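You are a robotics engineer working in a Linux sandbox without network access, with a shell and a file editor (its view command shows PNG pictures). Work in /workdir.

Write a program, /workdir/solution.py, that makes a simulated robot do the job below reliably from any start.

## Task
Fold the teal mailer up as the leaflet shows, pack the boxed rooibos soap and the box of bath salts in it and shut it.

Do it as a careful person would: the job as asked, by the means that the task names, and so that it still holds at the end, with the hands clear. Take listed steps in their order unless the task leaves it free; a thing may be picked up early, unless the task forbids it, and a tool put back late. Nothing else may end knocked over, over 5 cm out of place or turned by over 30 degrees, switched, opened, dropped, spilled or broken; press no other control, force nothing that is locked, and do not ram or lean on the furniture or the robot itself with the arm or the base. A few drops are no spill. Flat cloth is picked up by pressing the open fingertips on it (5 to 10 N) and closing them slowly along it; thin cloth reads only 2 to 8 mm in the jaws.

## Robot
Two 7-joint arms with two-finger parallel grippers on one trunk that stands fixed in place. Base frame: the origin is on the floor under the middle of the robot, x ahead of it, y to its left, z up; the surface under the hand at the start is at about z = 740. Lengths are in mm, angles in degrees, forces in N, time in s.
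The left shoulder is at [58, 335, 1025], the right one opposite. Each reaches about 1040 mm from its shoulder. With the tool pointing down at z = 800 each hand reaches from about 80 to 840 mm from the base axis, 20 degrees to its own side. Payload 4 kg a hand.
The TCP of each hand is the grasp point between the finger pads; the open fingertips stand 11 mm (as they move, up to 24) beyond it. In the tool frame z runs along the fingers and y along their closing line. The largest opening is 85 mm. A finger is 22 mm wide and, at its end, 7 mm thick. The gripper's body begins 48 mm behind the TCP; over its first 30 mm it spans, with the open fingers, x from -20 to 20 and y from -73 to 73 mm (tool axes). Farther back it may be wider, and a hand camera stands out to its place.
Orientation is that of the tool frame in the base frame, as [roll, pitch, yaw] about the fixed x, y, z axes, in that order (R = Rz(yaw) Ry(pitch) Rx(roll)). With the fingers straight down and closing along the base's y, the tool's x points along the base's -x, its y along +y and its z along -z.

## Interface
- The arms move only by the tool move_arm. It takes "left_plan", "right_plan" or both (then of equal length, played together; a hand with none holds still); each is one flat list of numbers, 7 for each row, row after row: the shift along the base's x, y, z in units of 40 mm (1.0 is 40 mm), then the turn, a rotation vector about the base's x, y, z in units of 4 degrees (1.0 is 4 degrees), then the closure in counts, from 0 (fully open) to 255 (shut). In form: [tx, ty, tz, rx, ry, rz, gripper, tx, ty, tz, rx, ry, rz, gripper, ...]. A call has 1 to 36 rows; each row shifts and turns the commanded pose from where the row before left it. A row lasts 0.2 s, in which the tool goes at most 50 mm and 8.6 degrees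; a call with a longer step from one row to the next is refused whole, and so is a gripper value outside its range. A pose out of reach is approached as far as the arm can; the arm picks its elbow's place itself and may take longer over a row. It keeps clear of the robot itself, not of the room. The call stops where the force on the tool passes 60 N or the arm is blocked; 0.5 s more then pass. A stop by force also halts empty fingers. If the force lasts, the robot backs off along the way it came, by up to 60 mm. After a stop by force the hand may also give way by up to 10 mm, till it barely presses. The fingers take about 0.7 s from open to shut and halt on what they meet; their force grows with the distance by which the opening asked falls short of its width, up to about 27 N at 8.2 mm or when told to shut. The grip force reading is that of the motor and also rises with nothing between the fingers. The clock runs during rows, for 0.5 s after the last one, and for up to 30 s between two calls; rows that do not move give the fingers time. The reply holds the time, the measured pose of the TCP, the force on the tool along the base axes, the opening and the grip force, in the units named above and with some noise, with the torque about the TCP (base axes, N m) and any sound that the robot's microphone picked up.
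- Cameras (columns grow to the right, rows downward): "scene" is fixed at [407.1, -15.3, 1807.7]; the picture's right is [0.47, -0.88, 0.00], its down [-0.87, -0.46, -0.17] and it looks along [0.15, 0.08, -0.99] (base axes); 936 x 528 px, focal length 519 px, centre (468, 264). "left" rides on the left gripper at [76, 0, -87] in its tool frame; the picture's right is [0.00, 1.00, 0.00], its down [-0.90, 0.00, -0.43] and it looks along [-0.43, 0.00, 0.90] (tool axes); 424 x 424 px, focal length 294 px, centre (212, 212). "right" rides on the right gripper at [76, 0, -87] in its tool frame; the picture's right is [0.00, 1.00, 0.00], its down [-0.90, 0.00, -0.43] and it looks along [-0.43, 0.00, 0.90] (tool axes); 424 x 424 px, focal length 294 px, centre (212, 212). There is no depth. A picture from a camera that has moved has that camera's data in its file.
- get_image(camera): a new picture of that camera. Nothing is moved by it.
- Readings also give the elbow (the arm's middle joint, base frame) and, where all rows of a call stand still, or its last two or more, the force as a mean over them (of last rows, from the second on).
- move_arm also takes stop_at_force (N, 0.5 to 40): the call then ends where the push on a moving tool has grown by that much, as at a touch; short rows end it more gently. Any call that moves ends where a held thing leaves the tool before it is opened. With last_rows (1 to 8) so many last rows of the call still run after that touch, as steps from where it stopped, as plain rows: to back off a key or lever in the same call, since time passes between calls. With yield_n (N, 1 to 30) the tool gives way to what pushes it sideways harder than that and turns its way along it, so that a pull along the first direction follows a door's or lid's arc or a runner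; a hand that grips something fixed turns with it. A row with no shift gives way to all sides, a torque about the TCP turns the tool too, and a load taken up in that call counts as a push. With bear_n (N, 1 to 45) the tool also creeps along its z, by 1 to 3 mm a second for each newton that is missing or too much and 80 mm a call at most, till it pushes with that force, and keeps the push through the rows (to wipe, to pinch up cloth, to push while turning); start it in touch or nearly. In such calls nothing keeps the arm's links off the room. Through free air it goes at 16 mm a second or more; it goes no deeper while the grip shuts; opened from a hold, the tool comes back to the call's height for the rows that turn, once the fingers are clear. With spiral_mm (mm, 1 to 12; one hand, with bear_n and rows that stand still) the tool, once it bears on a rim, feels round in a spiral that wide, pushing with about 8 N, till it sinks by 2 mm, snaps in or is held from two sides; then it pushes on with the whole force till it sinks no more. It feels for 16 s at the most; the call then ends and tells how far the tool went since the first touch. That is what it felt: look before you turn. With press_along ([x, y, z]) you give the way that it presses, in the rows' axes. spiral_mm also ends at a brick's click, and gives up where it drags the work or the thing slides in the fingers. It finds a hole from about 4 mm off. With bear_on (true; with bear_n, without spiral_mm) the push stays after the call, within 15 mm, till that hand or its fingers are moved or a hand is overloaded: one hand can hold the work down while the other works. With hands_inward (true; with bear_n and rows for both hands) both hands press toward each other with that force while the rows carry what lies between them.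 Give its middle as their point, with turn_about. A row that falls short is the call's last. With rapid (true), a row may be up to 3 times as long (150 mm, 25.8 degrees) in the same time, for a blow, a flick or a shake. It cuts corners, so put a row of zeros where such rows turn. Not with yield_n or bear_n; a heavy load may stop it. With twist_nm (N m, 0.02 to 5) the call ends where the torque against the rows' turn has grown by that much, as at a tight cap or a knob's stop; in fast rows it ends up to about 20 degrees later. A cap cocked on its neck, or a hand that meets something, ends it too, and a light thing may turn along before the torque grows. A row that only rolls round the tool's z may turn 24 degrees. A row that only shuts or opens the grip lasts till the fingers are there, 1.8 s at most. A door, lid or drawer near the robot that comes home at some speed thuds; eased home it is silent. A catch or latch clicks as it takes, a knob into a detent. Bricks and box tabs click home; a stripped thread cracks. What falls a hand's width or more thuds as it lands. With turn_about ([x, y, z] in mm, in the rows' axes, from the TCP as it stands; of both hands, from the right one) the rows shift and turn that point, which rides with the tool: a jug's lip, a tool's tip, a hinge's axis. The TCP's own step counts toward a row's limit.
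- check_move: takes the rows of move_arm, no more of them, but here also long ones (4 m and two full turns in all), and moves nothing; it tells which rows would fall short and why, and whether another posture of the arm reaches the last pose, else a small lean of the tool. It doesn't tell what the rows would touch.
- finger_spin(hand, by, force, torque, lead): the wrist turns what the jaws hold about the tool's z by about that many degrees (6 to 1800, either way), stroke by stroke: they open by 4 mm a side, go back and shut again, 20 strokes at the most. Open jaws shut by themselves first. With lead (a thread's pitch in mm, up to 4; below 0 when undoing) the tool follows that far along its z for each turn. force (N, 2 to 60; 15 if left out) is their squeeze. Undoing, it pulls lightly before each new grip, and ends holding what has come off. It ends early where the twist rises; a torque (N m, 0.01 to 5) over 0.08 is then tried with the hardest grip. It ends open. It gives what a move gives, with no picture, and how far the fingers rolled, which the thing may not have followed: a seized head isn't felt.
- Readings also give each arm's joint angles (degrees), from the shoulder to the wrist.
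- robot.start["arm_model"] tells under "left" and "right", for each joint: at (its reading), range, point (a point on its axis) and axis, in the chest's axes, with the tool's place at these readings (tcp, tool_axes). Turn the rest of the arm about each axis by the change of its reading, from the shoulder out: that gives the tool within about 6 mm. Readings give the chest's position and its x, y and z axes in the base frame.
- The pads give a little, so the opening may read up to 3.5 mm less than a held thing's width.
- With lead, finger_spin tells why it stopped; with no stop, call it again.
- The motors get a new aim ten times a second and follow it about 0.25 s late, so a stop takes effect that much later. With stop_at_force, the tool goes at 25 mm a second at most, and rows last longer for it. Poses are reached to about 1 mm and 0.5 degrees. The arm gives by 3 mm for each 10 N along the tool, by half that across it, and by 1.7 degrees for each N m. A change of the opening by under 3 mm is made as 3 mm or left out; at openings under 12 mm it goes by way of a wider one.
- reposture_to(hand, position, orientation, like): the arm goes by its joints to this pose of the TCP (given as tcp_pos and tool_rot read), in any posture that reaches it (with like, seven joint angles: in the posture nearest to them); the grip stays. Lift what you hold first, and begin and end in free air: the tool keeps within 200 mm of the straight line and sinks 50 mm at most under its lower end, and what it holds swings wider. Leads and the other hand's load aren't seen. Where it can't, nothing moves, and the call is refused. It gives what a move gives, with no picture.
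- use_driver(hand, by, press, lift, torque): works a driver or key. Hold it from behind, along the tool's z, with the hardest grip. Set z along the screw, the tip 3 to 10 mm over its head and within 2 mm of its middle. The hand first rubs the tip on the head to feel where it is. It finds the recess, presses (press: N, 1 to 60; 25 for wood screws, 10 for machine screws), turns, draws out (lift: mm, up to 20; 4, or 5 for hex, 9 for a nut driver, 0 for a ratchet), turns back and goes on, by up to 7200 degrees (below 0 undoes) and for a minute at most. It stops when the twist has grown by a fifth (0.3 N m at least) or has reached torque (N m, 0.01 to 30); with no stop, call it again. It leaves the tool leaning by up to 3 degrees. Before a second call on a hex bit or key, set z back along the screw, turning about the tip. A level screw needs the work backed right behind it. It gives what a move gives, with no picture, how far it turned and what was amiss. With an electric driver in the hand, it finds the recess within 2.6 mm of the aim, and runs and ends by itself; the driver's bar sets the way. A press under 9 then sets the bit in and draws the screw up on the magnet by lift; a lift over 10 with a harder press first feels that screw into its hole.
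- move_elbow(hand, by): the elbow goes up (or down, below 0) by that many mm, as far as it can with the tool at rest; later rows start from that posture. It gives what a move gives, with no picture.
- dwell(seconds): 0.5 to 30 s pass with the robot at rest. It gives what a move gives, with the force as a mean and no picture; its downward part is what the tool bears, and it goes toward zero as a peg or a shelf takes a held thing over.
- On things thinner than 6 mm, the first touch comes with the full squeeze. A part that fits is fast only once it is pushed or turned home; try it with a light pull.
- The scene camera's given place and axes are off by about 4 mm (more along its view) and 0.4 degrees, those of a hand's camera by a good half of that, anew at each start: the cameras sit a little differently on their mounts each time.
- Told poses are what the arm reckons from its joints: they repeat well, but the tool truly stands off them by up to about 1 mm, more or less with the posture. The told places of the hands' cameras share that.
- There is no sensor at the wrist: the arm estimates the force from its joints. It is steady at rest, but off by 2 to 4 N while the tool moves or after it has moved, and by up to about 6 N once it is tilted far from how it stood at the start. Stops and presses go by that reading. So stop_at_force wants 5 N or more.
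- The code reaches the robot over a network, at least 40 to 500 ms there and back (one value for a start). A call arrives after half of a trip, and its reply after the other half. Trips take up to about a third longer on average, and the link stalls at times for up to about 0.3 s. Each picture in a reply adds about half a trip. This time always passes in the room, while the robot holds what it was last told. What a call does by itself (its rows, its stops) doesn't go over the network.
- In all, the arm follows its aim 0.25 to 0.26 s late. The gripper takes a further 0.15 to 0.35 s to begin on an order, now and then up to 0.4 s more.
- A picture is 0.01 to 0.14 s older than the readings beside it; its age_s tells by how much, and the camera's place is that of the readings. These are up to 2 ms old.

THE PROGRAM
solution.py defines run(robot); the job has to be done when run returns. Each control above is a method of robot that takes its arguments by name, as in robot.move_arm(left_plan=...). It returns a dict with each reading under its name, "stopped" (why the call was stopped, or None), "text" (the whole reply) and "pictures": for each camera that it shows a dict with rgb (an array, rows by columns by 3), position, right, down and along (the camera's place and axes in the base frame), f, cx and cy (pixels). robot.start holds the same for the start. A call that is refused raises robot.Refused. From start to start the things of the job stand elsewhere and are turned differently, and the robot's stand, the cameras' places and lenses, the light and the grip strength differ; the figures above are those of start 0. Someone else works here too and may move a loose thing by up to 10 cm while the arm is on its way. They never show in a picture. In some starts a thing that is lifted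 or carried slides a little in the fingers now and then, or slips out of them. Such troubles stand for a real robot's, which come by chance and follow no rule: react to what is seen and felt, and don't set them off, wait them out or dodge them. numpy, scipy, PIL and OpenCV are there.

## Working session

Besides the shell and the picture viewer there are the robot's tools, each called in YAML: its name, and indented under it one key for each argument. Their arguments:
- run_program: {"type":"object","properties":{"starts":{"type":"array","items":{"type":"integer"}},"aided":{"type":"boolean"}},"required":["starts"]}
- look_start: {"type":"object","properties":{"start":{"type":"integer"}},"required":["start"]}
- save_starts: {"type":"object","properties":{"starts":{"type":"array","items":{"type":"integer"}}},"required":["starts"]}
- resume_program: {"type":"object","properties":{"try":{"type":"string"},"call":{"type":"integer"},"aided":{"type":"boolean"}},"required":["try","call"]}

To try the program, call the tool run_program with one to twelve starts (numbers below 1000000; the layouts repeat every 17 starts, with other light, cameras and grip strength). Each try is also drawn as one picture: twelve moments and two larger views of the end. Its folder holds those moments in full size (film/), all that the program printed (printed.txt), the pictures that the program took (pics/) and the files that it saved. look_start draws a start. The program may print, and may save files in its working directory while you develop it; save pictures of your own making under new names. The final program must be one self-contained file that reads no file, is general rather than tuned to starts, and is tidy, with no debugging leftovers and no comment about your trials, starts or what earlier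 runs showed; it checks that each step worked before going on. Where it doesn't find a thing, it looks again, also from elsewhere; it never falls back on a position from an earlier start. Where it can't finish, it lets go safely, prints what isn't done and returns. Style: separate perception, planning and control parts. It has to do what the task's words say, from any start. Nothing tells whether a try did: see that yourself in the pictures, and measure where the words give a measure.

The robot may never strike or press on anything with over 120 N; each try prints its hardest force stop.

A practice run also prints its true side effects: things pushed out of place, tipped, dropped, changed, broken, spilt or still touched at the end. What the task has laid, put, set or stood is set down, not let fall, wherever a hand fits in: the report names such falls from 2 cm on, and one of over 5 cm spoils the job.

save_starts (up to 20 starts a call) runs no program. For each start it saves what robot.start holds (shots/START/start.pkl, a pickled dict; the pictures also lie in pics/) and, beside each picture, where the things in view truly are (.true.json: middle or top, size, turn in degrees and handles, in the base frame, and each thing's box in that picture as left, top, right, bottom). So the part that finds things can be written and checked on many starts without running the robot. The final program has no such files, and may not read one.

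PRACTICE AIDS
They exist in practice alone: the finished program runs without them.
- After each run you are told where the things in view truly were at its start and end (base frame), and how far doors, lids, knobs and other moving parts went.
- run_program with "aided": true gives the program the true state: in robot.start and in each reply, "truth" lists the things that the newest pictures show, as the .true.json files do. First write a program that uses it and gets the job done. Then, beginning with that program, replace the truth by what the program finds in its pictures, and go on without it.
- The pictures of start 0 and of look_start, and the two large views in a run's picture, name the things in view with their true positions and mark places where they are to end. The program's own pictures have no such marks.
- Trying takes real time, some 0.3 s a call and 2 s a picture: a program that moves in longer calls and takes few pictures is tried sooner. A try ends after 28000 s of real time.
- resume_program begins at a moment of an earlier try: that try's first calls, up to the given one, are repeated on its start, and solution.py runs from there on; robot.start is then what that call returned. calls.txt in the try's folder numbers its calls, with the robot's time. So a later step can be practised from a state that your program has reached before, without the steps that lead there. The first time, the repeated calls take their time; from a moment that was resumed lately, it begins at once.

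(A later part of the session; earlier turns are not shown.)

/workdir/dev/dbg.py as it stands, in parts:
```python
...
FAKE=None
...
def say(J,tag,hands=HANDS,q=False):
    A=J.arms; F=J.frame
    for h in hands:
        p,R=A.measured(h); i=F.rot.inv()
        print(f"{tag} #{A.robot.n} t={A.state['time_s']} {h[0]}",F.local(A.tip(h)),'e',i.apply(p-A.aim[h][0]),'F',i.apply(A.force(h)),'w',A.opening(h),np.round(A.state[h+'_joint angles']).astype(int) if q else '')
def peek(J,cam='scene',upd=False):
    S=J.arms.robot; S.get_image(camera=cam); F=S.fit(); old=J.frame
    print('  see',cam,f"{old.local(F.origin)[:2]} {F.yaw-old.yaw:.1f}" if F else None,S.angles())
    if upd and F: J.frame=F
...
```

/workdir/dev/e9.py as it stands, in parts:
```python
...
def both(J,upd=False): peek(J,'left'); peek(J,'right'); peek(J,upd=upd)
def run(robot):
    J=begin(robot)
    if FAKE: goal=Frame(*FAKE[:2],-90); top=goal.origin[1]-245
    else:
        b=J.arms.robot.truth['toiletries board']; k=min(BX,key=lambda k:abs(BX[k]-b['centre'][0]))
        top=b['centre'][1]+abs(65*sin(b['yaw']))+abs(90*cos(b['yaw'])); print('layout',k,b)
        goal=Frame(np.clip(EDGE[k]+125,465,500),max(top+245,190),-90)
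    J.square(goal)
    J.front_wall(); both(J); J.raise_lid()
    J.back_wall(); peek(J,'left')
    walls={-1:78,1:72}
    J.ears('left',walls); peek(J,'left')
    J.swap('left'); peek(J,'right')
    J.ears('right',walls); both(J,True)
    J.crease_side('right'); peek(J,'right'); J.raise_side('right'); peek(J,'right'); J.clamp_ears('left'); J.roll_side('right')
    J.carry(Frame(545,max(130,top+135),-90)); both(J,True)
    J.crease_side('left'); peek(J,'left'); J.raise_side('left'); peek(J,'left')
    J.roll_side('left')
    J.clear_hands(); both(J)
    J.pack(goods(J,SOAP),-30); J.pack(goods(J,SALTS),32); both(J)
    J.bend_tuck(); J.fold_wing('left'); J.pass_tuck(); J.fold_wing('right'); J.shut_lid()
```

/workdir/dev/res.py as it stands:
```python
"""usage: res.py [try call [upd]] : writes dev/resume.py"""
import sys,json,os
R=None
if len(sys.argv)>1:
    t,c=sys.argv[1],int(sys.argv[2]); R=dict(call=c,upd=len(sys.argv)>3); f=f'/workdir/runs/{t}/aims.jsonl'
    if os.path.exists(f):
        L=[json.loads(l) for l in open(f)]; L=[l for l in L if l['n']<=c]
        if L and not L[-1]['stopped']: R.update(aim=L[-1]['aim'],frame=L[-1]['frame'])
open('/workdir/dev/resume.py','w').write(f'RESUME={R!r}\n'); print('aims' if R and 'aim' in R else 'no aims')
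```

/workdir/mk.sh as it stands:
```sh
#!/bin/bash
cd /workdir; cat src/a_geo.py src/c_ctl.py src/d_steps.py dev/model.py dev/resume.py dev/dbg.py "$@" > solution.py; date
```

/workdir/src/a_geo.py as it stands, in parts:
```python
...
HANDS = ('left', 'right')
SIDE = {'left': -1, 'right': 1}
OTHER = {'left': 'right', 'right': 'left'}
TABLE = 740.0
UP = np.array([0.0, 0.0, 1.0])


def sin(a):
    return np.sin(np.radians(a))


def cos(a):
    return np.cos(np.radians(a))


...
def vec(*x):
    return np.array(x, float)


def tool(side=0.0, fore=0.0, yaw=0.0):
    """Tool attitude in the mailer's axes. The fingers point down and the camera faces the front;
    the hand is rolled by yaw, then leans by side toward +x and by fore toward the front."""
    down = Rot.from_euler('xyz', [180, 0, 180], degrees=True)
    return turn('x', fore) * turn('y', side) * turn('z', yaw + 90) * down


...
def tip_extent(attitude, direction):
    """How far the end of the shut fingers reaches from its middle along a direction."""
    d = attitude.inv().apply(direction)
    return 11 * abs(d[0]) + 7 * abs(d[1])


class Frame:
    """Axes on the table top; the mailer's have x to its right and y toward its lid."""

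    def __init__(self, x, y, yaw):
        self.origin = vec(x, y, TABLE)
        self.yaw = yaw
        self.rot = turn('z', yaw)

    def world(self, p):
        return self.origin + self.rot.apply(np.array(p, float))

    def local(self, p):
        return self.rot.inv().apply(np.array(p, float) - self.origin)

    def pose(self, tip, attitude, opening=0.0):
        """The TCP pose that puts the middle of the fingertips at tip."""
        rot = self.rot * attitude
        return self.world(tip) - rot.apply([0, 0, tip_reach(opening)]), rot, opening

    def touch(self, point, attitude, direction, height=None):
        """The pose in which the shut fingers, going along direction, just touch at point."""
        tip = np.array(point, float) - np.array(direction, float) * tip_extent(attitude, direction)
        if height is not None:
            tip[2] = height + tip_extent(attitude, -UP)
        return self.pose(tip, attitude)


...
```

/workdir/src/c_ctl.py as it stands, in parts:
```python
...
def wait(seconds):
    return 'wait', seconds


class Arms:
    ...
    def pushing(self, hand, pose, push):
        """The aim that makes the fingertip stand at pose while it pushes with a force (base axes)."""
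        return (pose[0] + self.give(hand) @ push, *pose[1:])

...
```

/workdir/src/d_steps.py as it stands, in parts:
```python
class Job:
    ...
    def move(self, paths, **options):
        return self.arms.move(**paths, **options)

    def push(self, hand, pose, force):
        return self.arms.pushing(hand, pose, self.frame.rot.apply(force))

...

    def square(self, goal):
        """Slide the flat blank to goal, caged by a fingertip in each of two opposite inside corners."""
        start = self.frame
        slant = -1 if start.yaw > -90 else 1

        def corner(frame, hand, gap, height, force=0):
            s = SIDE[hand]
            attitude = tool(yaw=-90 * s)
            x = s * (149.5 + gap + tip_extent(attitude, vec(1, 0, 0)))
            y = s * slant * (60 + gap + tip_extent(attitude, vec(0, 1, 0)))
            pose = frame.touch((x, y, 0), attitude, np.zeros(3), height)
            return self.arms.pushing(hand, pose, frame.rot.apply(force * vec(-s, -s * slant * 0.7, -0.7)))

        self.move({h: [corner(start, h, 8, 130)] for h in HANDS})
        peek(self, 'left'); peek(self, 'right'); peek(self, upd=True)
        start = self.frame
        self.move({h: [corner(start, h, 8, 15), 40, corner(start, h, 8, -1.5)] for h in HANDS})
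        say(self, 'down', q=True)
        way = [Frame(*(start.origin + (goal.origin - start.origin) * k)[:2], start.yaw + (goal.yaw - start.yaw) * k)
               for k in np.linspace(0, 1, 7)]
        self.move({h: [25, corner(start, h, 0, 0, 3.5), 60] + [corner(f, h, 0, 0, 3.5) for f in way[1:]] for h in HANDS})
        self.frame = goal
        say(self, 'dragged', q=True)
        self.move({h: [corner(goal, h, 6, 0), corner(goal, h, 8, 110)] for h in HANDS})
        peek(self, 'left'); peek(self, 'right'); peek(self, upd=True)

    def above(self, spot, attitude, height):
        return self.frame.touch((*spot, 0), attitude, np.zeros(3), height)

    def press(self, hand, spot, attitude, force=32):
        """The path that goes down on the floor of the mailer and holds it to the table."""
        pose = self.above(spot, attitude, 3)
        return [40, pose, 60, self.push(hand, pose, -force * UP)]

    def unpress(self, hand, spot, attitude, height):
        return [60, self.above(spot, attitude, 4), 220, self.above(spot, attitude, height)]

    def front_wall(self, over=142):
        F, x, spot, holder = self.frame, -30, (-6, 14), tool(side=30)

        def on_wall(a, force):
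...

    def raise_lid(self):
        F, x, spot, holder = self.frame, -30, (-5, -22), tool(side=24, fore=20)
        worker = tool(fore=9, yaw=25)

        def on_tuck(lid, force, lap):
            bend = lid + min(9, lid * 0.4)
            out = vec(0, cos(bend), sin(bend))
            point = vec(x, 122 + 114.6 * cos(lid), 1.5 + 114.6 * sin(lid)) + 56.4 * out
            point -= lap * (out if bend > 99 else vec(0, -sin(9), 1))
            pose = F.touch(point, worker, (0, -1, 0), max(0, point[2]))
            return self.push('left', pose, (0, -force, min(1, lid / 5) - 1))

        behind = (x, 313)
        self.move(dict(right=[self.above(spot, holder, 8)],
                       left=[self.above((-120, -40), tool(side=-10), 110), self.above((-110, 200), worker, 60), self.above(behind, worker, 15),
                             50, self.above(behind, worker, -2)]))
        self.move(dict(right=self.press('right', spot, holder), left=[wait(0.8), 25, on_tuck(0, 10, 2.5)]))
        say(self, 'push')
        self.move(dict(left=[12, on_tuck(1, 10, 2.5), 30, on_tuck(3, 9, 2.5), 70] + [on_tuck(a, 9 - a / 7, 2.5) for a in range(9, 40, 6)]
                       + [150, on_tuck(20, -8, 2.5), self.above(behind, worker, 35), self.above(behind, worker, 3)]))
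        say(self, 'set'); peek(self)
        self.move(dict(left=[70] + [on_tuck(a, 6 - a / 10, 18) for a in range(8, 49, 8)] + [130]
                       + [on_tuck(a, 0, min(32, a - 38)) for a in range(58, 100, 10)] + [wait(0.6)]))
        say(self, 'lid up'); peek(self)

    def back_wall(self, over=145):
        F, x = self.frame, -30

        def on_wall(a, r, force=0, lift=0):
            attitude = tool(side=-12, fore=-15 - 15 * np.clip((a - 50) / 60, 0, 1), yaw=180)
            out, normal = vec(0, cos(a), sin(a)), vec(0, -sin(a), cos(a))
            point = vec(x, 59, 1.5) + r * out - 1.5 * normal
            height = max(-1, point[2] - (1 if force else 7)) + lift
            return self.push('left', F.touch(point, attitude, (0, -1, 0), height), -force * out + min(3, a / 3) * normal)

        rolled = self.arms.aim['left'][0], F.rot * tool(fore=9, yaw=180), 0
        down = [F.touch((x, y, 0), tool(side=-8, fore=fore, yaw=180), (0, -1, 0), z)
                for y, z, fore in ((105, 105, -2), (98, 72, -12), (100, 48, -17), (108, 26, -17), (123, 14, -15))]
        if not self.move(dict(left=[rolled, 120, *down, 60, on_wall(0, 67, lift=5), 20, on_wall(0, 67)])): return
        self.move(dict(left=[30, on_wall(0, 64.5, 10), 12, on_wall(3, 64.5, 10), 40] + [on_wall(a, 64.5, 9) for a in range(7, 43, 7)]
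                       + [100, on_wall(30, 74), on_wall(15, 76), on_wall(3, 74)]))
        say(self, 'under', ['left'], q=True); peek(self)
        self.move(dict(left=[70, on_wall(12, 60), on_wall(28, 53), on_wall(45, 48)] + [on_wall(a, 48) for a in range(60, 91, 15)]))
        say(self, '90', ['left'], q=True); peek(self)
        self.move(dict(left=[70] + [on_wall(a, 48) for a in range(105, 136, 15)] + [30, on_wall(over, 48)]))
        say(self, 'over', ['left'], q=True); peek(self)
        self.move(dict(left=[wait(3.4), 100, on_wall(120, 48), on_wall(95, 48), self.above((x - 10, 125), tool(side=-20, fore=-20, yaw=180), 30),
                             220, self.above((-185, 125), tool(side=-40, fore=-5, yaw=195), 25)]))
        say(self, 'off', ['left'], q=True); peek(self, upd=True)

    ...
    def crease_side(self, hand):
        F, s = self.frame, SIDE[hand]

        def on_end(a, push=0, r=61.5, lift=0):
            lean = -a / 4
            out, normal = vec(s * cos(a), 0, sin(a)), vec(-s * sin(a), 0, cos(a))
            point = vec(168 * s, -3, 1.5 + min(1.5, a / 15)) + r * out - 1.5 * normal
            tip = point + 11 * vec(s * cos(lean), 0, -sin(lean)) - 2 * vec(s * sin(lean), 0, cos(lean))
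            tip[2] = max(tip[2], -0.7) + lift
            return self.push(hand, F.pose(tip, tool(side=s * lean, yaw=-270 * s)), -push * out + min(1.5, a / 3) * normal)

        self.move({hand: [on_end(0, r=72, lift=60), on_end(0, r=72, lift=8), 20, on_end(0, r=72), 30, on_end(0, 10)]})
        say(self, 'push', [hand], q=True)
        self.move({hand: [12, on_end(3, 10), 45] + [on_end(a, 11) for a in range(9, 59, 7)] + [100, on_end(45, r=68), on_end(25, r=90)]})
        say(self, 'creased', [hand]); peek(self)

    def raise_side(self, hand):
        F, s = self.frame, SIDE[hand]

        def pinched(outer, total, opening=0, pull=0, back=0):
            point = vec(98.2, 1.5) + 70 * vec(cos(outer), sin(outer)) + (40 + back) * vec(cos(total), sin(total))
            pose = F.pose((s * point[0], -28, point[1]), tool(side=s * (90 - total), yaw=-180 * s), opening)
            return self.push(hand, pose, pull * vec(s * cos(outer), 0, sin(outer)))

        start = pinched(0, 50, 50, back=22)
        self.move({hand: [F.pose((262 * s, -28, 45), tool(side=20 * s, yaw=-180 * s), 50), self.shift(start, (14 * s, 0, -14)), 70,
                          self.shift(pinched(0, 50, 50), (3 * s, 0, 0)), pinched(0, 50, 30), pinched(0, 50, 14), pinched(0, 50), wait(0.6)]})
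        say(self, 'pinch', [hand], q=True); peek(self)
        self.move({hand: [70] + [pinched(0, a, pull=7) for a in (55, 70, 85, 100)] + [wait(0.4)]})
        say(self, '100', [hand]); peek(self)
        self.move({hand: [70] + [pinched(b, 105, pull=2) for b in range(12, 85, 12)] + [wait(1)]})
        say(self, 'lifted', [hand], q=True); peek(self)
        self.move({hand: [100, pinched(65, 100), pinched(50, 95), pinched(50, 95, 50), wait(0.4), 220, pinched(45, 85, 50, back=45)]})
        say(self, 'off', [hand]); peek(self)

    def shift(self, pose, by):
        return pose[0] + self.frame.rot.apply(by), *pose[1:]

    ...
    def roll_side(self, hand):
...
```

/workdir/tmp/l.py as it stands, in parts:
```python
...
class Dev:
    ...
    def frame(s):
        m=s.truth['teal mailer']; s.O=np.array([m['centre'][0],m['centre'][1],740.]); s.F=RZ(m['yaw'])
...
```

```bash
cd /workdir && python3 - <<'E'
s=open('src/d_steps.py').read()
def rep(a,b):
    global s
    assert s.count(a)==1,(s.count(a),a)
    s=s.replace(a,b)
i=s.index("    def square(self"); j=s.index("    def raise_lid")
s=s[:i]+'''    def square(self, goal):
        """Slide the flat blank to goal, caged by a fingertip in each of two opposite inside corners."""
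        start = self.frame
        slant = -1 if start.yaw > -90 else 1

        def corner(frame, hand, gap, height, force=0):
            s, attitude = SIDE[hand], leans[hand]
            x = s * (149.5 + gap + tip_extent(attitude, vec(1, 0, 0)))
            y = s * slant * (60 + gap + tip_extent(attitude, vec(0, 1, 0)))
            pose = frame.touch((x, y, 0), attitude, np.zeros(3), height)
            return self.arms.pushing(hand, pose, frame.rot.apply(force * vec(-s, -s * slant * 0.7, -0.7)))

        leans = {}
        for hand, s in SIDE.items():
            out = vec(s, s * slant)
            home = (start.local(SHOULDER[hand]) - (165 * s, 70 * s * slant, 0))[:2]
            for lean in range(0, 44, 4):
                x, y = out * np.clip(out * lean * home / np.linalg.norm(home), -18, 4)
                leans[hand] = tool(side=x, fore=-y, yaw=-90 * s)
                if stretch(hand, corner(start, hand, 8, 110)) < 712:
                    break
        self.move({h: [corner(start, h, 8, 110)] for h in HANDS})
        peek(self, 'left'); peek(self, 'right'); peek(self, upd=True)
        start = self.frame
        self.move({h: [corner(start, h, 8, 15), 40, corner(start, h, 8, -1.5)] for h in HANDS})
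        say(self, 'down', q=True)
        way = [Frame(*(start.origin + (goal.origin - start.origin) * k)[:2], start.yaw + (goal.yaw - start.yaw) * k)
               for k in np.linspace(0, 1, 7)]
        self.move({h: [25, corner(start, h, 0, 0, 3.5), 60] + [corner(f, h, 0, 0, 3.5) for f in way[1:]] for h in HANDS})
        self.frame = goal
        say(self, 'dragged', q=True)
        self.move({h: [corner(goal, h, 6, 0), corner(goal, h, 8, 110)] for h in HANDS})
        peek(self, 'left'); peek(self, 'right'); peek(self, upd=True)

    def above(self, spot, attitude, height):
        return self.frame.touch((*spot, 0), attitude, np.zeros(3), height)

    def press(self, hand, spot, attitude):
        """The path that goes down on the floor of the mailer and holds it to the table."""
        self.held = self.above(spot, attitude, 3)
        return [40, self.held, 60, self.brace(hand, 0, 0)]

    def brace(self, hand, x, y):
        """The holding hand's aim when it also takes up a push on the mailer."""
        return self.push(hand, self.held, (x, y, -34))

    def unpress(self, hand, spot, attitude, height):
        return [60, self.above(spot, attitude, 4), 220, self.above(spot, attitude, height)]

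    def front_wall(self, over=142):
        F, x, spot, holder = self.frame, -30, (-6, 14), tool(side=30)

        def on_wall(a, force=0, lap=12, back=0):
            attitude = tool(side=-20 * np.clip((a - 30) / 60, 0, 1) * (lap > 5))
            out, normal = vec(0, -cos(a), sin(a)), vec(0, sin(a), cos(a))
            point = vec(x, -59 - back, 1.5) + (62.5 if a < 90 else 48) * out - 1.5 * normal
            height = min(46, point[2] - lap) if a < 90 else point[2]
            return self.push('left', F.touch(point, attitude, (0, 1, 0), height), -force * out + min(4, a / 3) * normal)

        self.move(dict(right=[self.above((spot[0] + 50, spot[1]), holder, 90), self.above(spot, holder, 8)],
                       left=[self.above((x - 30, -145), tool(), 70), self.above((x, -140), tool(), 15), 60, self.above((x, -140), tool(), -2.5)]))
        say(self, 'pre', q=True)
        self.move(dict(right=self.press('right', spot, holder) + [wait(0.4), 15, self.brace('right', 0, -7)], left=[wait(1.2), 25, on_wall(0, 17, 2.5), wait(0.2)]))
        say(self, 'push')
        self.move(dict(left=[15, on_wall(3, 17, 2), 40] + [on_wall(a, 18, 1) for a in range(6, 43, 6)]))
        say(self, '42'); peek(self)
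        self.move(dict(left=[120, on_wall(30, 0, 2, 8), on_wall(14, 0, 13, 10)]))
        say(self, 'back', ['left']); peek(self)
        self.move(dict(left=[70] + [on_wall(a, max(0, (60 - a) / 10)) for a in range(15, 136, 10)] + [30, on_wall(over)], right=[wait(1), self.brace('right', 0, -3)]))
        say(self, 'over', q=True); peek(self)
        self.move(dict(left=[wait(3), 100, on_wall(125), self.above((x, -75), tool(side=-20), 80)],
                       right=[wait(3.8)] + self.unpress('right', spot, holder, 20)))
        say(self, 'off'); peek(self, upd=True)

'''+s[j:]
rep("""        if not self.move(dict(left=[rolled, 120, *down, 60, on_wall(0, 67, lift=5), 20, on_wall(0, 67)])): return
        self.move(dict(left=[30, on_wall(0, 64.5, 10), 12, on_wall(3, 64.5, 10), 40] + [on_wall(a, 64.5, 9) for a in range(7, 43, 7)]
                       + [100, on_wall(30, 74), on_wall(15, 76), on_wall(3, 74)]))""",
"""        if not self.move(dict(left=[rolled, 120, *down, 60, on_wall(0, 67, lift=5), 20, on_wall(0, 67, lift=-1)])): return
        self.move(dict(left=[30, on_wall(0, 64.5, 14, -1), 12, on_wall(3, 64.5, 14), 40] + [on_wall(a, 64.5, 14) for a in range(7, 43, 7)]
                       + [100, on_wall(30, 74), on_wall(15, 76), on_wall(3, 74)], right=[15, self.brace('right', 0, 5)]))""")
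rep("""        self.move({hand: [on_end(0, r=72, lift=60), on_end(0, r=72, lift=8), 20, on_end(0, r=72), 30, on_end(0, 10)]})
        say(self, 'push', [hand], q=True)
        self.move({hand: [12, on_end(3, 10), 45] + [on_end(a, 11) for a in range(9, 59, 7)] + [100, on_end(45, r=68), on_end(25, r=90)]})
""","""        self.move({hand: [on_end(0, r=72, lift=60), on_end(0, r=72, lift=8), 20, on_end(0, r=72, lift=-1.5)]})
        self.move({hand: [25, on_end(0, 13, lift=-1.5), wait(0.2), 12, on_end(3, 13), 45] + [on_end(a, 13) for a in range(9, 59, 7)],
                   OTHER[hand]: [wait(0.2), 15, self.brace(OTHER[hand], 6 * s, 0)]})
        say(self, 'push', [hand], q=True); peek(self)
        self.move({hand: [100, on_end(45, r=68), on_end(25, r=90)], OTHER[hand]: [15, self.brace(OTHER[hand], -2 * s, 0)]})
""")
rep("""        start = pinched(0, 50, 50, back=22)
        self.move({hand: [F.pose((262 * s, -28, 45), tool(side=20 * s, yaw=-180 * s), 50), self.shift(start, (14 * s, 0, -14)), 70,
                          self.shift(pinched(0, 50, 50), (3 * s, 0, 0)), pinched(0, 50, 30),""",
"""        start = pinched(0, 50, 50)
        self.move({hand: [F.pose((262 * s, -28, 45), tool(side=20 * s, yaw=-180 * s), 50), self.shift(start, (32 * s, 0, -7)), 70,
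                          self.shift(start, (2 * s, 0, -7)), pinched(0, 50, 30),""")
open('src/d_steps.py','w').write(s)
s=open('src/a_geo.py').read()
rep("UP = np.array([0.0, 0.0, 1.0])\n","UP = np.array([0.0, 0.0, 1.0])\nSHOULDER = {'left': np.array([58.0, 335.0, 1025.0]), 'right': np.array([58.0, -335.0, 1025.0])}\n")
rep("class Frame:",'''def stretch(hand, pose):
    """The distance from the shoulder to the wrist."""
    return np.linalg.norm(pose[0] - pose[1].apply(310 * UP) - SHOULDER[hand])


class Frame:''')
open('src/a_geo.py','w').write(s)
s=open('dev/e9.py').read()
rep("def run(robot):","""def need(J,**k):
    if FAKE: return
    T=J.arms.robot.truth
    for n,lo in k.items():
        v=T['teal mailer '+n.replace('_',' ')]['now']
        if v<lo: print('FAILED',n,v); raise Trouble
def run(robot):
    try: go(robot)
    except Trouble: pass
def go(robot):""")
rep("J.front_wall(); both(J);","J.front_wall(); both(J); need(J,front_wall=60);")
rep("J.back_wall(); peek(J,'left')","J.back_wall(); peek(J,'left'); need(J,back_wall=60)")
rep("J.raise_side('right'); peek(J,'right');","J.raise_side('right'); peek(J,'right'); need(J,right_outer_wall=25);")
rep("J.roll_side('right')","J.roll_side('right'); need(J,right_wall_top=75)")
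rep("J.raise_side('left'); peek(J,'left')","J.raise_side('left'); peek(J,'left'); need(J,left_outer_wall=25)")
rep("J.roll_side('left')","J.roll_side('left'); need(J,left_wall_top=75)")
open('dev/e9.py','w').write(s)
E
python3 dev/res.py; ./mk.sh dev/e9.py; V=square python3 dev/fake.py 8 500 190 611 171 -33 | head -12; python3 dev/fake.py 8 500 190 600 280 -35 | head -5; grep -n "rest" runs/032_start0/printed.txt | head -3; grep -A1 -E "^creased" runs/03[0-3]_start0/printed.txt | cut -c1-200
```

```text
no aims
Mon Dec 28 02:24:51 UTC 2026
  !! square:229 left short 0 margin J7=44 [-25  36 -39  99  27  54   8]
  !! square:229 right short 0 margin J4=31 [ 23  67 -37  33  44  80 103]
  !! square:232 left short 0 margin J4=40 [-22  48 -36 105  42  41  -4]
  !! square:232 right short 0 margin J4=34 [ 22  73 -36  40  47  68  97]
  !! square:236 left short 0 margin J4=41 [-25  54 -40  93  43  49  58]
  !! square:236 right short 0 margin J4=37 [ 30  58 -39  82  48  65   6]
  !! square:239 left short 0 margin J4=54 [-27  45 -43  86  33  63  67]
  !! square:239 right short 0 margin J6=41 [ 27  49 -44  80  42  76  11]
  !! roll_side:431 left short 0 margin J4=12 [ -6  49 -35 131 -43 -49  35]
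  !! clear_hands:468 left short 0 margin J4=8 [-59  28 -40 100 -17  52  38]
  reposture left [-54.  60. -46.  61.  -8.  88. -70.] 0
0
  !! square:229 right short 643 margin J4=0 [ 51  98 -29   2  51 117 144]
  !! square:232 right short 594 margin J4=0 [ 41  88 -37   2  48  86 105]
  !! square:236 right short 248 margin J4=0 [ 31  59 -39  80  48  67   6]
  !! roll_side:431 left short 0 margin J4=12 [ -6  49 -35 131 -43 -49  35]
  !! clear_hands:468 left short 0 margin J4=8 [-59  28 -40 100 -17  52  38]
```

run_program:
  starts: [1,3,8]
  aided: true

```text
start 1: the program ran to its end; ended at 139 s after 77 calls; force stops 0; side effects: gift mailer is still touched; gift mailer right inner is still touched; picture: runs/041_start1/film.png
truly, at the start (base frame, mm): teal mailer middle [508.0, 151.0, 741.0], turned -143.0 degrees; boxed rooibos soap middle [623.0, -222.0, 757.0], turned 112.0 degrees; teal mailer inside top [511.0, 148.0, 743.0], turned -143.0 degrees; box of bath salts middle [537.0, -256.0, 757.0], turned 112.0 degrees; teal mailer left outer wall middle [612.0, 230.0, 741.0], turned to -0.0 degrees (shut 90.0, open 0.0); teal mailer left front ear middle [550.0, 296.0, 741.0], turned to -0.0 degrees (shut 90.0, open 0.0); teal mailer front wall middle [453.0, 223.0, 741.0], turned to 0.0 degrees (shut 90.0, open 0.0); teal mailer left wall top middle [639.0, 251.0, 741.0], turned to 0.0 degrees (shut 90.0, open 0.0); toiletries board middle [580.0, -239.0, 744.0], turned 112.0 degrees; teal mailer left back ear middle [659.0, 154.0, 741.0], turned to 0.0 degrees (shut 90.0, open 0.0); teal mailer left inner wall middle [667.0, 272.0, 741.0], turned to 0.0 degrees (shut 90.0, open 0.0); teal mailer back wall middle [563.0,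 79.0, 741.0], turned to -0.0 degrees (shut 90.0, open 0.0); teal mailer right lid wing middle [530.0, -59.0, 741.0], turned to 0.0 degrees (shut 90.0, open 0.0); teal mailer right front ear middle [358.0, 149.0, 741.0], turned to -0.0 degrees (shut 90.0, open 0.0); teal mailer right outer wall middle [405.0, 73.0, 741.0], turned to -0.0 degrees (shut 90.0, open 0.0); teal mailer left lid wing middle [705.0, 75.0, 741.0], turned to 0.0 degrees (shut 90.0, open 0.0)
truly, at the end (base frame, mm): teal mailer middle [470.0, 190.0, 741.0], turned -90.0 degrees; boxed rooibos soap middle [623.0, -222.0, 757.0], turned 112.0 degrees; box of bath salts middle [537.0, -256.0, 757.0], turned 112.0 degrees; teal mailer right inner wall middle [472.0, 25.0, 778.0], turned to 82.3 degrees (shut 90.0, open 0.0); teal mailer right wall top middle [472.0, 25.0, 746.0], turned to 10.1 degrees (shut 90.0, open 0.0); teal mailer right front ear middle [428.0, 93.0, 778.0], turned to 85.0 degrees (shut 90.0, open 0.0); teal mailer left front ear middle [426.0, 288.0, 778.0], turned to 82.8 degrees (shut 90.0, open 0.0); teal mailer front wall middle [402.0, 190.0, 771.0], turned to 72.4 degrees (shut 90.0, open 0.0); teal mailer right outer wall middle [471.0, 60.0, 743.0], turned to 3.4 degrees (shut 90.0, open 0.0); teal mailer left back ear middle [516.0, 289.0, 779.0], turned to 82.3 degrees (shut 90.0, open 0.0); teal mailer back wall middle [541.0, 191.0, 771.0], turned to 67.7 degrees (shut 90.0, open 0.0); teal mailer left outer wall middle [469.0, 320.0, 742.0], turned to 0.0 degrees (shut 90.0, open 0.0); teal mailer right back ear middle [517.0, 92.0, 779.0], turned to 82.3 degrees (shut 90.0, open 0.0); teal mailer lid middle [576.0, 191.0, 853.0], turned to -1.0 degrees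 (shut 90.0, open 0.0); teal mailer right lid wing middle [577.0, 81.0, 853.0], turned to 0.0 degrees (shut 90.0, open 0.0); teal mailer left lid wing middle [575.0, 301.0, 853.0], turned to 1.4 degrees (shut 90.0, open 0.0)
truly, parts that move: teal mailer left outer wall turns from 90 (shut) to 0 (open) degrees: -0 at the start, -0 to -0 on the way, 0 at the end; teal mailer left front ear turns from 90 (shut) to 0 (open) degrees: -0 at the start, -6.3 to 148 on the way, 82.8 at the end; teal mailer front wall turns from 90 (shut) to 0 (open) degrees: 0 at the start, 0 to 138.3 on the way, 72.4 at the end; teal mailer left wall top turns from 90 (shut) to 0 (open) degrees: 0 at the start, 0 to 0 on the way, 0 at the end; teal mailer left back ear turns from 90 (shut) to 0 (open) degrees: 0 at the start, -1.3 to 147.3 on the way, 82.3 at the end; teal mailer left inner wall turns from 90 (shut) to 0 (open) degrees: 0 at the start, 0 to 0 on the way, 0 at the end; teal mailer back wall turns from 90 (shut) to 0 (open) degrees: -0 at the start, -0 to 135.2 on the way, 67.7 at the end; teal mailer right lid wing turns from 90 (shut) to 0 (open) degrees: 0 at the start, 0 to 0 on the way, 0 at the end
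1 0.2] -0.0 bw=67 fw=72 lbe=82 lfe=83
  see right [0. 0.] 0.0 bw=67 fw=72 lbe=82 lfe=83
ear #52 t=98.7 r [66.9 37.5 27.2] e [-0.4  0.8  0.8] F [0.3 1.  2.7] w 0.0 [ -2  67 -45  96 -35  14  -5]
  see scene [-0.1 -0.1] 0.0 bw=68 fw=72 lbe=82 lfe=83 rbe=147
  see scene [-0.1  0. ] 0.0 bw=68 fw=72 lbe=82 lfe=83 rbe=82
ear #56 t=108.6 r [ 67.  -33.3  23.8] e [-0.3  1.1 -0.2] F [0.3 2.6 1.3] w 0.0 [ -6  70 -54 109 -36  -1   0]
  see scene [-0.1  0. ] 0.0 bw=68 fw=74 lbe=82 lfe=83 rbe=82 rfe=149
  see scene [-0.1  0. ] 0.0 bw=68 fw=72 lbe=82 lfe=83 rbe=82 rfe=85
  see left [-0.1 -0.1] 0.0 bw=68 fw=72 lbe=82 lfe=83 rbe=82 rfe=85
  see right [-0.1  0. ] -0.0 bw=68 fw=72 lbe=82 lfe=83 rbe=82 rfe=85
  see scene [-0.1  0. ] -0.0 bw=68 fw=72 lbe=82 lfe=83 rbe=82 rfe=85
push #64 t=124.8 r [211.5  -2.2  55.8] e [3.2 2.8 5.6] F [10.1  1.9 10.2] w 0.0 [  40   49   -7   78   18   66 -144]
  see scene [-0.2 -0.1] 0.1 bw=68 fw=72 lbe=82 lfe=83 rbe=82 rfe=85 riw=53 rwt=5
creased #66 t=126.7 r [259.6  -3.   40. ] e [-1.1  0.   0.3] F [-0.2  2.  -0.5] w 0.0 
  see scene [-0.2 -0. ] -0.0 bw=68 fw=72 lbe=82 lfe=83 rbe=82 rfe=85 riw=24
  see right [-0.2 -0. ] -0.0 bw=68 fw=72 lbe=82 lfe=83 rbe=82 rfe=85 riw=24
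pinch #69 t=133.4 r [190.1 -27.6  33.4] e [-3.6  0.4  1.3] F [-3.7  1.3  0.7] w 3.0 [-19  62 -55 114  38  12 -48]
  see scene [-0.3 -0.1] -0.1 bw=68 fw=72 lbe=82 lfe=83 rbe=82 rfe=85 riw=39 row=4 rwt=6
  TXT ['right hand out of reach, approached as far as the arm can: row 7 (row 7: the arm would meet the other arm; short by 4.0 mm and 4.0 degrees)']
100 #71 t=135.8 r [164.6 -27.7  41.4] e [0. 0. 0.] F [-1.7  2.4  1.3] w 2.7 
  see scene [-0.3 -0.1] 0.0 bw=68 fw=72 lbe=82 lfe=83 rbe=82 rfe=85 riw=81 row=3 rwt=11
  TXT ['right hand out of reach, approached as far as the arm can: row 1 (row 1: the arm would meet the other arm; short by 8.0 mm and 4.0 degrees)']
lifted #73 t=136.9 r [164.7 -27.7  41.1] e [0. 0. 0.] F [-1.7  1.4  1.1] w 2.7 [ 27  52 -34  82  35  62 -70]
  see scene [-0.3 -0.1] 0.0 bw=68 fw=72 lbe=82 lfe=83 rbe=82 rfe=85 riw=82 row=3 rwt=11
  TXT ['right hand out of reach, approached as far as the arm can: row 1 (row 1: the arm would meet the other arm; short by 19.0 mm and 1.0 degrees)']
off #75 t=138.0 r [164.7 -27.7  41.1] e [0. 0. 0.] F [-1.6  1.9  1.5] w 2.7 
  see scene [-0.3 -0.1] 0.0 bw=68 fw=72 lbe=82 lfe=83 rbe=82 rfe=85 riw=82 row=3 rwt=10
  see right [-0.3 -0.1] 0.0 bw=68 fw=72 lbe=82 lfe=83 rbe=82 rfe=85 riw=82 row=3 rwt=10
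FAILED right_outer_wall 3.3

start 3: the program ran to its end; ended at 37 s after 23 calls; force stops 1, the hardest at 60 N; side effects: none; picture: runs/041_start3/film.png
truly, at the start (base frame, mm): teal mailer middle [437.0, 169.0, 741.0], turned -82.0 degrees; boxed rooibos soap middle [461.0, -201.0, 757.0], turned -135.0 degrees; teal mailer inside top [441.0, 170.0, 743.0], turned -82.0 degrees; box of bath salts middle [526.0, -266.0, 757.0], turned -135.0 degrees; teal mailer left back ear middle [508.0, 302.0, 741.0], turned to 0.0 degrees (shut 90.0, open 0.0); teal mailer left lid wing middle [599.0, 305.0, 741.0], turned to 0.0 degrees (shut 90.0, open 0.0); toiletries board middle [494.0, -233.0, 744.0], turned -135.0 degrees; teal mailer back wall middle [527.0, 182.0, 741.0], turned to -0.0 degrees (shut 90.0, open 0.0); teal mailer lid middle [615.0, 196.0, 741.0], turned to -0.0 degrees (shut 90.0, open 0.0); teal mailer left outer wall middle [418.0, 298.0, 741.0], turned to -0.0 degrees (shut 90.0, open 0.0); teal mailer left wall top middle [413.0, 332.0, 741.0], turned to 0.0 degrees (shut 90.0, open 0.0); teal mailer left inner wall middle [408.0, 366.0, 741.0], turned to 0.0 degrees (shut 90.0, open 0.0); teal mailer tuck flap middle [699.0, 208.0, 741.0], turned to -0.0 degrees (shut 90.0, open 0.0); teal mailer left front ear middle [331.0, 276.0, 741.0], turned to -0.0 degrees (shut 90.0, open 0.0); teal mailer right inner wall middle [467.0, -28.0, 741.0], turned to 0.0 degrees (shut 90.0, open 0.0); teal mailer right lid wing middle [632.0, 86.0, 741.0], turned to 0.0 degrees (shut 90.0, open 0.0)
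truly, at the end (base frame, mm): teal mailer middle [467.0, 190.0, 741.0], turned -91.0 degrees; boxed rooibos soap middle [461.0, -201.0, 757.0], turned -135.0 degrees; teal mailer inside top [471.0, 190.0, 743.0], turned -91.0 degrees; box of bath salts middle [526.0, -266.0, 757.0], turned -135.0 degrees; teal mailer back wall middle [558.0, 189.0, 742.0], turned to 0.0 degrees (shut 90.0, open 0.0); teal mailer front wall middle [377.0, 191.0, 742.0], turned to 0.1 degrees (shut 90.0, open 0.0); teal mailer right outer wall middle [465.0, 60.0, 742.0], turned to 0.5 degrees (shut 90.0, open 0.0); teal mailer left front ear middle [379.0, 312.0, 742.0], turned to 0.0 degrees (shut 90.0, open 0.0); teal mailer left outer wall middle [469.0, 320.0, 742.0], turned to 0.2 degrees (shut 90.0, open 0.0); teal mailer right back ear middle [555.0, 68.0, 742.0], turned to 0.0 degrees (shut 90.0, open 0.0); teal mailer left back ear middle [558.0, 310.0, 742.0], turned to 0.2 degrees (shut 90.0, open 0.0); teal mailer right front ear middle [376.0, 70.0, 742.0], turned to 0.0 degrees (shut 90.0, open 0.0); teal mailer right wall top middle [465.0, 25.0, 742.0], turned to -0.0 degrees (shut 90.0, open 0.0); teal mailer lid middle [646.0, 188.0, 742.0], turned to -0.0 degrees (shut 90.0, open 0.0); teal mailer left wall top middle [469.0, 355.0, 742.0], turned to -0.0 degrees (shut 90.0, open 0.0); teal mailer right inner wall middle [465.0, -9.0, 742.0], turned to -0.0 degrees (shut 90.0, open 0.0)
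truly, parts that move: teal mailer left back ear turns from 90 (shut) to 0 (open) degrees: 0 at the start, 0 to 0.2 on the way, 0.2 at the end; teal mailer left lid wing turns from 90 (shut) to 0 (open) degrees: 0 at the start, 0 to 0.1 on the way, 0.1 at the end; teal mailer back wall turns from 90 (shut) to 0 (open) degrees: -0 at the start, -0 to -0 on the way, 0 at the end; teal mailer lid turns from 90 (shut) to 0 (open) degrees: -0 at the start, -0 to -0 on the way, -0 at the end; teal mailer left outer wall turns from 90 (shut) to 0 (open) degrees: -0 at the start, -0 to 0.2 on the way, 0.2 at the end; teal mailer left wall top turns from 90 (shut) to 0 (open) degrees: 0 at the start, 0 to 0 on the way, -0 at the end; teal mailer left inner wall turns from 90 (shut) to 0 (open) degrees: 0 at the start, 0 to 0 on the way, -0 at the end; teal mailer tuck flap turns from 90 (shut) to 0 (open) degrees: -0 at the start, -0 to -0 on the way, -0 at the end
layout 3 {'name': 'toiletries board', 'centre': [494.0, -233.0, 744.0], 'size': [130.0, 180.0, 8.0], 'yaw': -135.0, 'tilt': 0, 'foot_top_z': [740.0, 748.0]}
  see left [0.  0.1] 0.0 
  see right [0.  0.1] 0.0 
  see scene [0.  0.1] 0.0 
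down #5 t=7.0 l [-168.5   74.7   -0.2] e [-0.1 -0.3  1.3] F [-0.3  1.6  3.7] w 0.0 [-29  48 -41 109  48  41  41]
down #5 t=7.0 r [169.  -74.5  -0.2] e [0.4 0.5 1.3] F [0.9 2.2 1.1] w 0.0 [ 28  46 -26 103  30  38  28]
dragged #6 t=9.7 l [-160.9   64.4   -0.3] e [-2.6 -0.7  1.2] F [-3.6 -1.5  5.6] w 0.0 [-29  53 -43 100  48  47  53]
dragged #6 t=9.7 r [161.6 -66.2  -0.2] e [ 3.4 -0.7  0.3] F [ 8.9 -0.4  1.1] w 0.0 [ 32  48 -24  95  27  42  21]
  see left [-0. -1.] 0.0 
  see right [-0. -1.] 0.0 
  see scene [-0. -1.] 0.0 
pre #11 t=16.9 l [ -29.9 -140.5   -0.3] e [ 0.2 -0.5  2.2] F [-0.6 -0.3  6.2] w 0.0 [-18  50 -59 135  75  43  80]
pre #11 t=16.9 r [-7.1 13.9 13.2] e [-1.2 -0.1  1.7] F [-0.9  2.6 -1.2] w 0.0 [ 14  67 -54  82  49  31 106]
push #12 t=20.0 l [ -29.5 -132.6   -0.2] e [-0.2 -9.6  1.1] F [ -0.8 -15.4   8.2] w 0.0 
push #12 t=20.0 r [-5.8 13.2  3.2] e [-6.4  9.4 23.6] F [-2.2  7.9 24.2] w 0.0 
  TXT ['stopped in row 5 (right hand): the force on the tool passed its limit at 60 N (the readings are from after the stop); the commanded pose is now the measured one']
42 #13 t=21.8 l [ -30.2 -130.     8.3] e [0. 0. 0.] F [-0.5  0.2  0.4] w 0.0 
42 #13 t=21.8 r [-5.5 13.7  4.6] e [0. 0. 0.] F [0.1 1.8 0.4] w 0.0 
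  see scene [-0.2  3. ] -0.7 
back #15 t=23.9 l [ -29.4 -140.9    4. ] e [ 0.3 -0.7  0.1] F [-1.6  1.   0.6] w 0.0 
  see scene [-0.3  3.1] -0.7 
over #17 t=28.2 l [-30.  -33.3  33.1] e [ 0.  -1.3 -0.3] F [-1.4  1.4  2.2] w 0.0 [-44  62 -72 119  60  44 121]
over #17 t=28.2 r [-5.6 14.   3.1] e [-7.1  7.  23.1] F [ 0.2  5.9 28.1] w 0.0 [ 14  67 -51  85  51  26 105]
  see scene [-0.4  3.1] -0.7 
off #19 t=34.2 l [-30.5 -75.8  82.7] e [-0.5 -0.7  0.3] F [-0.6  0.2  1.4] w 0.0 
off #19 t=34.2 r [-5.7 14.4 21.3] e [ 0.1  0.4 -2.1] F [-0.3  1.2 -1.5] w 0.0 
  see scene [-0.  3.] -0.7 
  see left [ 0. -0.] 0.0 
  see right [-0.  0.] -0.0 
  see scene [-0.  0.] -0.0 
FAILED front_wall 0.1

start 8: the program ran to its end; ended at 139 s after 77 calls; force stops 0; side effects: gift mailer is still touched; gift mailer right inner is still touched; picture: runs/041_start8/film.png
truly, at the start (base frame, mm): teal mailer middle [611.0, 171.0, 741.0], turned -33.0 degrees; boxed rooibos soap middle [644.0, -369.0, 757.0], turned 48.0 degrees; teal mailer inside top [614.0, 175.0, 743.0], turned -33.0 degrees; box of bath salts middle [576.0, -307.0, 757.0], turned 48.0 degrees; teal mailer left outer wall middle [502.0, 242.0, 741.0], turned to -0.0 degrees (shut 90.0, open 0.0); teal mailer left front ear middle [461.0, 162.0, 741.0], turned to -0.0 degrees (shut 90.0, open 0.0); teal mailer left wall top middle [473.0, 261.0, 741.0], turned to 0.0 degrees (shut 90.0, open 0.0); teal mailer front wall middle [563.0, 95.0, 741.0], turned to 0.0 degrees (shut 90.0, open 0.0); teal mailer left inner wall middle [444.0, 279.0, 741.0], turned to 0.0 degrees (shut 90.0, open 0.0); teal mailer left back ear middle [558.0, 312.0, 741.0], turned to 0.0 degrees (shut 90.0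, open 0.0); teal mailer back wall middle [660.0, 248.0, 741.0], turned to -0.0 degrees (shut 90.0, open 0.0); teal mailer right front ear middle [665.0, 31.0, 741.0], turned to -0.0 degrees (shut 90.0, open 0.0); teal mailer left lid wing middle [616.0, 383.0, 741.0], turned to 0.0 degrees (shut 90.0, open 0.0); teal mailer right outer wall middle [721.0, 101.0, 741.0], turned to -0.0 degrees (shut 90.0, open 0.0); toiletries board middle [610.0, -338.0, 744.0], turned 48.0 degrees; teal mailer lid middle [708.0, 322.0, 741.0], turned to -0.0 degrees (shut 90.0, open 0.0)
truly, at the end (base frame, mm): teal mailer middle [499.0, 192.0, 741.0], turned -89.0 degrees; boxed rooibos soap middle [644.0, -369.0, 757.0], turned 48.0 degrees; teal mailer inside top [503.0, 192.0, 743.0], turned -89.0 degrees; box of bath salts middle [576.0, -307.0, 757.0], turned 48.0 degrees; teal mailer right inner wall middle [500.0, 31.0, 782.0], turned to 84.3 degrees (shut 90.0, open 0.0); teal mailer right wall top middle [500.0, 28.0, 751.0], turned to 9.5 degrees (shut 90.0, open 0.0); teal mailer right front ear middle [456.0, 94.0, 778.0], turned to 84.2 degrees (shut 90.0, open 0.0); teal mailer left front ear middle [454.0, 289.0, 778.0], turned to 85.2 degrees (shut 90.0, open 0.0); teal mailer front wall middle [430.0, 192.0, 771.0], turned to 71.7 degrees (shut 90.0, open 0.0); teal mailer right outer wall middle [500.0, 63.0, 746.0], turned to 7.7 degrees (shut 90.0, open 0.0); teal mailer left back ear middle [543.0, 292.0, 779.0], turned to 81.8 degrees (shut 90.0, open 0.0); teal mailer back wall middle [569.0, 193.0, 771.0], turned to 68.4 degrees (shut 90.0, open 0.0); teal mailer left outer wall middle [497.0, 322.0, 742.0], turned to 0.0 degrees (shut 90.0, open 0.0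); teal mailer right back ear middle [546.0, 95.0, 779.0], turned to 82.4 degrees (shut 90.0, open 0.0); teal mailer lid middle [603.0, 194.0, 853.0], turned to -1.4 degrees (shut 90.0, open 0.0); teal mailer right lid wing middle [605.0, 83.0, 854.0], turned to 0.0 degrees (shut 90.0, open 0.0)
truly, parts that move: teal mailer left outer wall turns from 90 (shut) to 0 (open) degrees: -0 at the start, -0 to -0 on the way, 0 at the end; teal mailer left front ear turns from 90 (shut) to 0 (open) degrees: -0 at the start, -4.4 to 150.1 on the way, 85.2 at the end; teal mailer left wall top turns from 90 (shut) to 0 (open) degrees: 0 at the start, 0 to 0 on the way, 0 at the end; teal mailer front wall turns from 90 (shut) to 0 (open) degrees: 0 at the start, 0 to 137.2 on the way, 71.7 at the end; teal mailer left inner wall turns from 90 (shut) to 0 (open) degrees: 0 at the start, 0 to 0 on the way, -0 at the end; teal mailer left back ear turns from 90 (shut) to 0 (open) degrees: 0 at the start, -2.1 to 144.5 on the way, 81.8 at the end; teal mailer back wall turns from 90 (shut) to 0 (open) degrees: -0 at the start, -0 to 135.7 on the way, 68.4 at the end; teal mailer right front ear turns from 90 (shut) to 0 (open) degrees: -0 at the start, -4.4 to 150.2 on the way, 84.2 at the end
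111 -78  75 -28]
swap #49 t=96.4 r [190.3 -11.1  99. ] e [ 0.2 -1.2  0.3] F [-0.7 -0.4 -0.2] w 0.0 [ 14  38 -15  98 -23  37 -17]
  see scene [0.5 0.2] 0.0 bw=68 fw=70 lbe=82 lfe=85
  see right [0. 0.] 0.0 bw=68 fw=70 lbe=82 lfe=85
ear #52 t=100.7 r [67.2 35.8 27. ] e [-0.  -0.9  0.5] F [ 1.9 -3.  -0.2] w 0.0 [  1  65 -37  90 -44  21   2]
  see scene [0. 0.] 0.0 bw=70 fw=70 lbe=82 lfe=85 rbe=147
  see scene [0.  0.2] -0.0 bw=68 fw=70 lbe=82 lfe=85 rbe=82
ear #56 t=109.9 r [ 65.5 -34.4  23.9] e [-1.7 -0.1 -0.2] F [ 0.1 -2.1  0.1] w 0.0 [ -4  68 -49 104 -49   6  10]
  see scene [0.  0.3] -0.0 bw=68 fw=74 lbe=82 lfe=85 rbe=82 rfe=150
  see scene [0.  0.3] -0.0 bw=68 fw=72 lbe=82 lfe=85 rbe=82 rfe=84
  see left [-0.   0.3] -0.0 bw=68 fw=72 lbe=82 lfe=85 rbe=82 rfe=84
  see right [-0.   0.3] -0.0 bw=68 fw=72 lbe=82 lfe=85 rbe=82 rfe=84
  see scene [-0.   0.3] -0.0 bw=68 fw=72 lbe=82 lfe=85 rbe=82 rfe=84
push #64 t=125.0 r [211.3  -2.8  55.3] e [3.5 2.4 5.4] F [ 8.5 -0.2 10.3] w 0.0 [  42   51   -1   72   13   67 -138]
  see scene [-0.   0.1] -0.1 bw=68 fw=72 lbe=82 lfe=85 rbe=82 rfe=84 riw=52 rwt=6
creased #66 t=126.7 r [259.   -3.   40.1] e [-1.7 -0.1  0.3] F [-0.9  0.4 -0.1] w 0.0 
  see scene [-0.   0.1] -0.1 bw=68 fw=72 lbe=82 lfe=85 rbe=82 rfe=84 riw=23
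  see right [-0.   0.1] -0.1 bw=68 fw=72 lbe=82 lfe=85 rbe=82 rfe=84 riw=23
pinch #69 t=133.3 r [190.4 -27.9  33.3] e [-3.4  0.1  1.2] F [-4.  -1.7  0.3] w 2.8 [-18  63 -55 108  29  16 -38]
  see scene [-0.   0.3] 0.0 bw=68 fw=72 lbe=82 lfe=85 rbe=82 rfe=84 riw=39 row=3 rwt=6
100 #71 t=135.9 r [162.2 -28.2  41.7] e [-2.9 -0.2  1.6] F [-3.9  1.4  0.7] w 2.8 
  see scene [-0.   0.3] 0.0 bw=68 fw=72 lbe=82 lfe=85 rbe=82 rfe=84 riw=85 row=3 rwt=11
  TXT ['right hand out of reach, approached as far as the arm can: row 2 (row 2: the arm would meet the other arm; short by 8.0 mm and 3.0 degrees)']
lifted #73 t=137.2 r [160.  -28.1  46.4] e [0. 0. 0.] F [-3.2  0.6 -1.7] w 2.8 [ 33  56 -27  70  31  72 -64]
  see scene [-0.   0.3] 0.0 bw=68 fw=72 lbe=82 lfe=85 rbe=82 rfe=84 riw=84 row=8 rwt=10
  TXT ['right hand out of reach, approached as far as the arm can: row 1 (row 1: the arm would meet the other arm; short by 17.0 mm and 1.0 degrees)']
off #75 t=138.2 r [160.  -28.1  46.5] e [0. 0. 0.] F [-3.2  0.8 -1.2] w 2.8 
  see scene [-0.   0.3] 0.0 bw=68 fw=72 lbe=82 lfe=85 rbe=82 rfe=84 riw=84 row=8 rwt=10
  see right [-0.   0.3] 0.0 bw=68 fw=72 lbe=82 lfe=85 rbe=82 rfe=84 riw=84 row=8 rwt=10
FAILED right_outer_wall 7.7
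```

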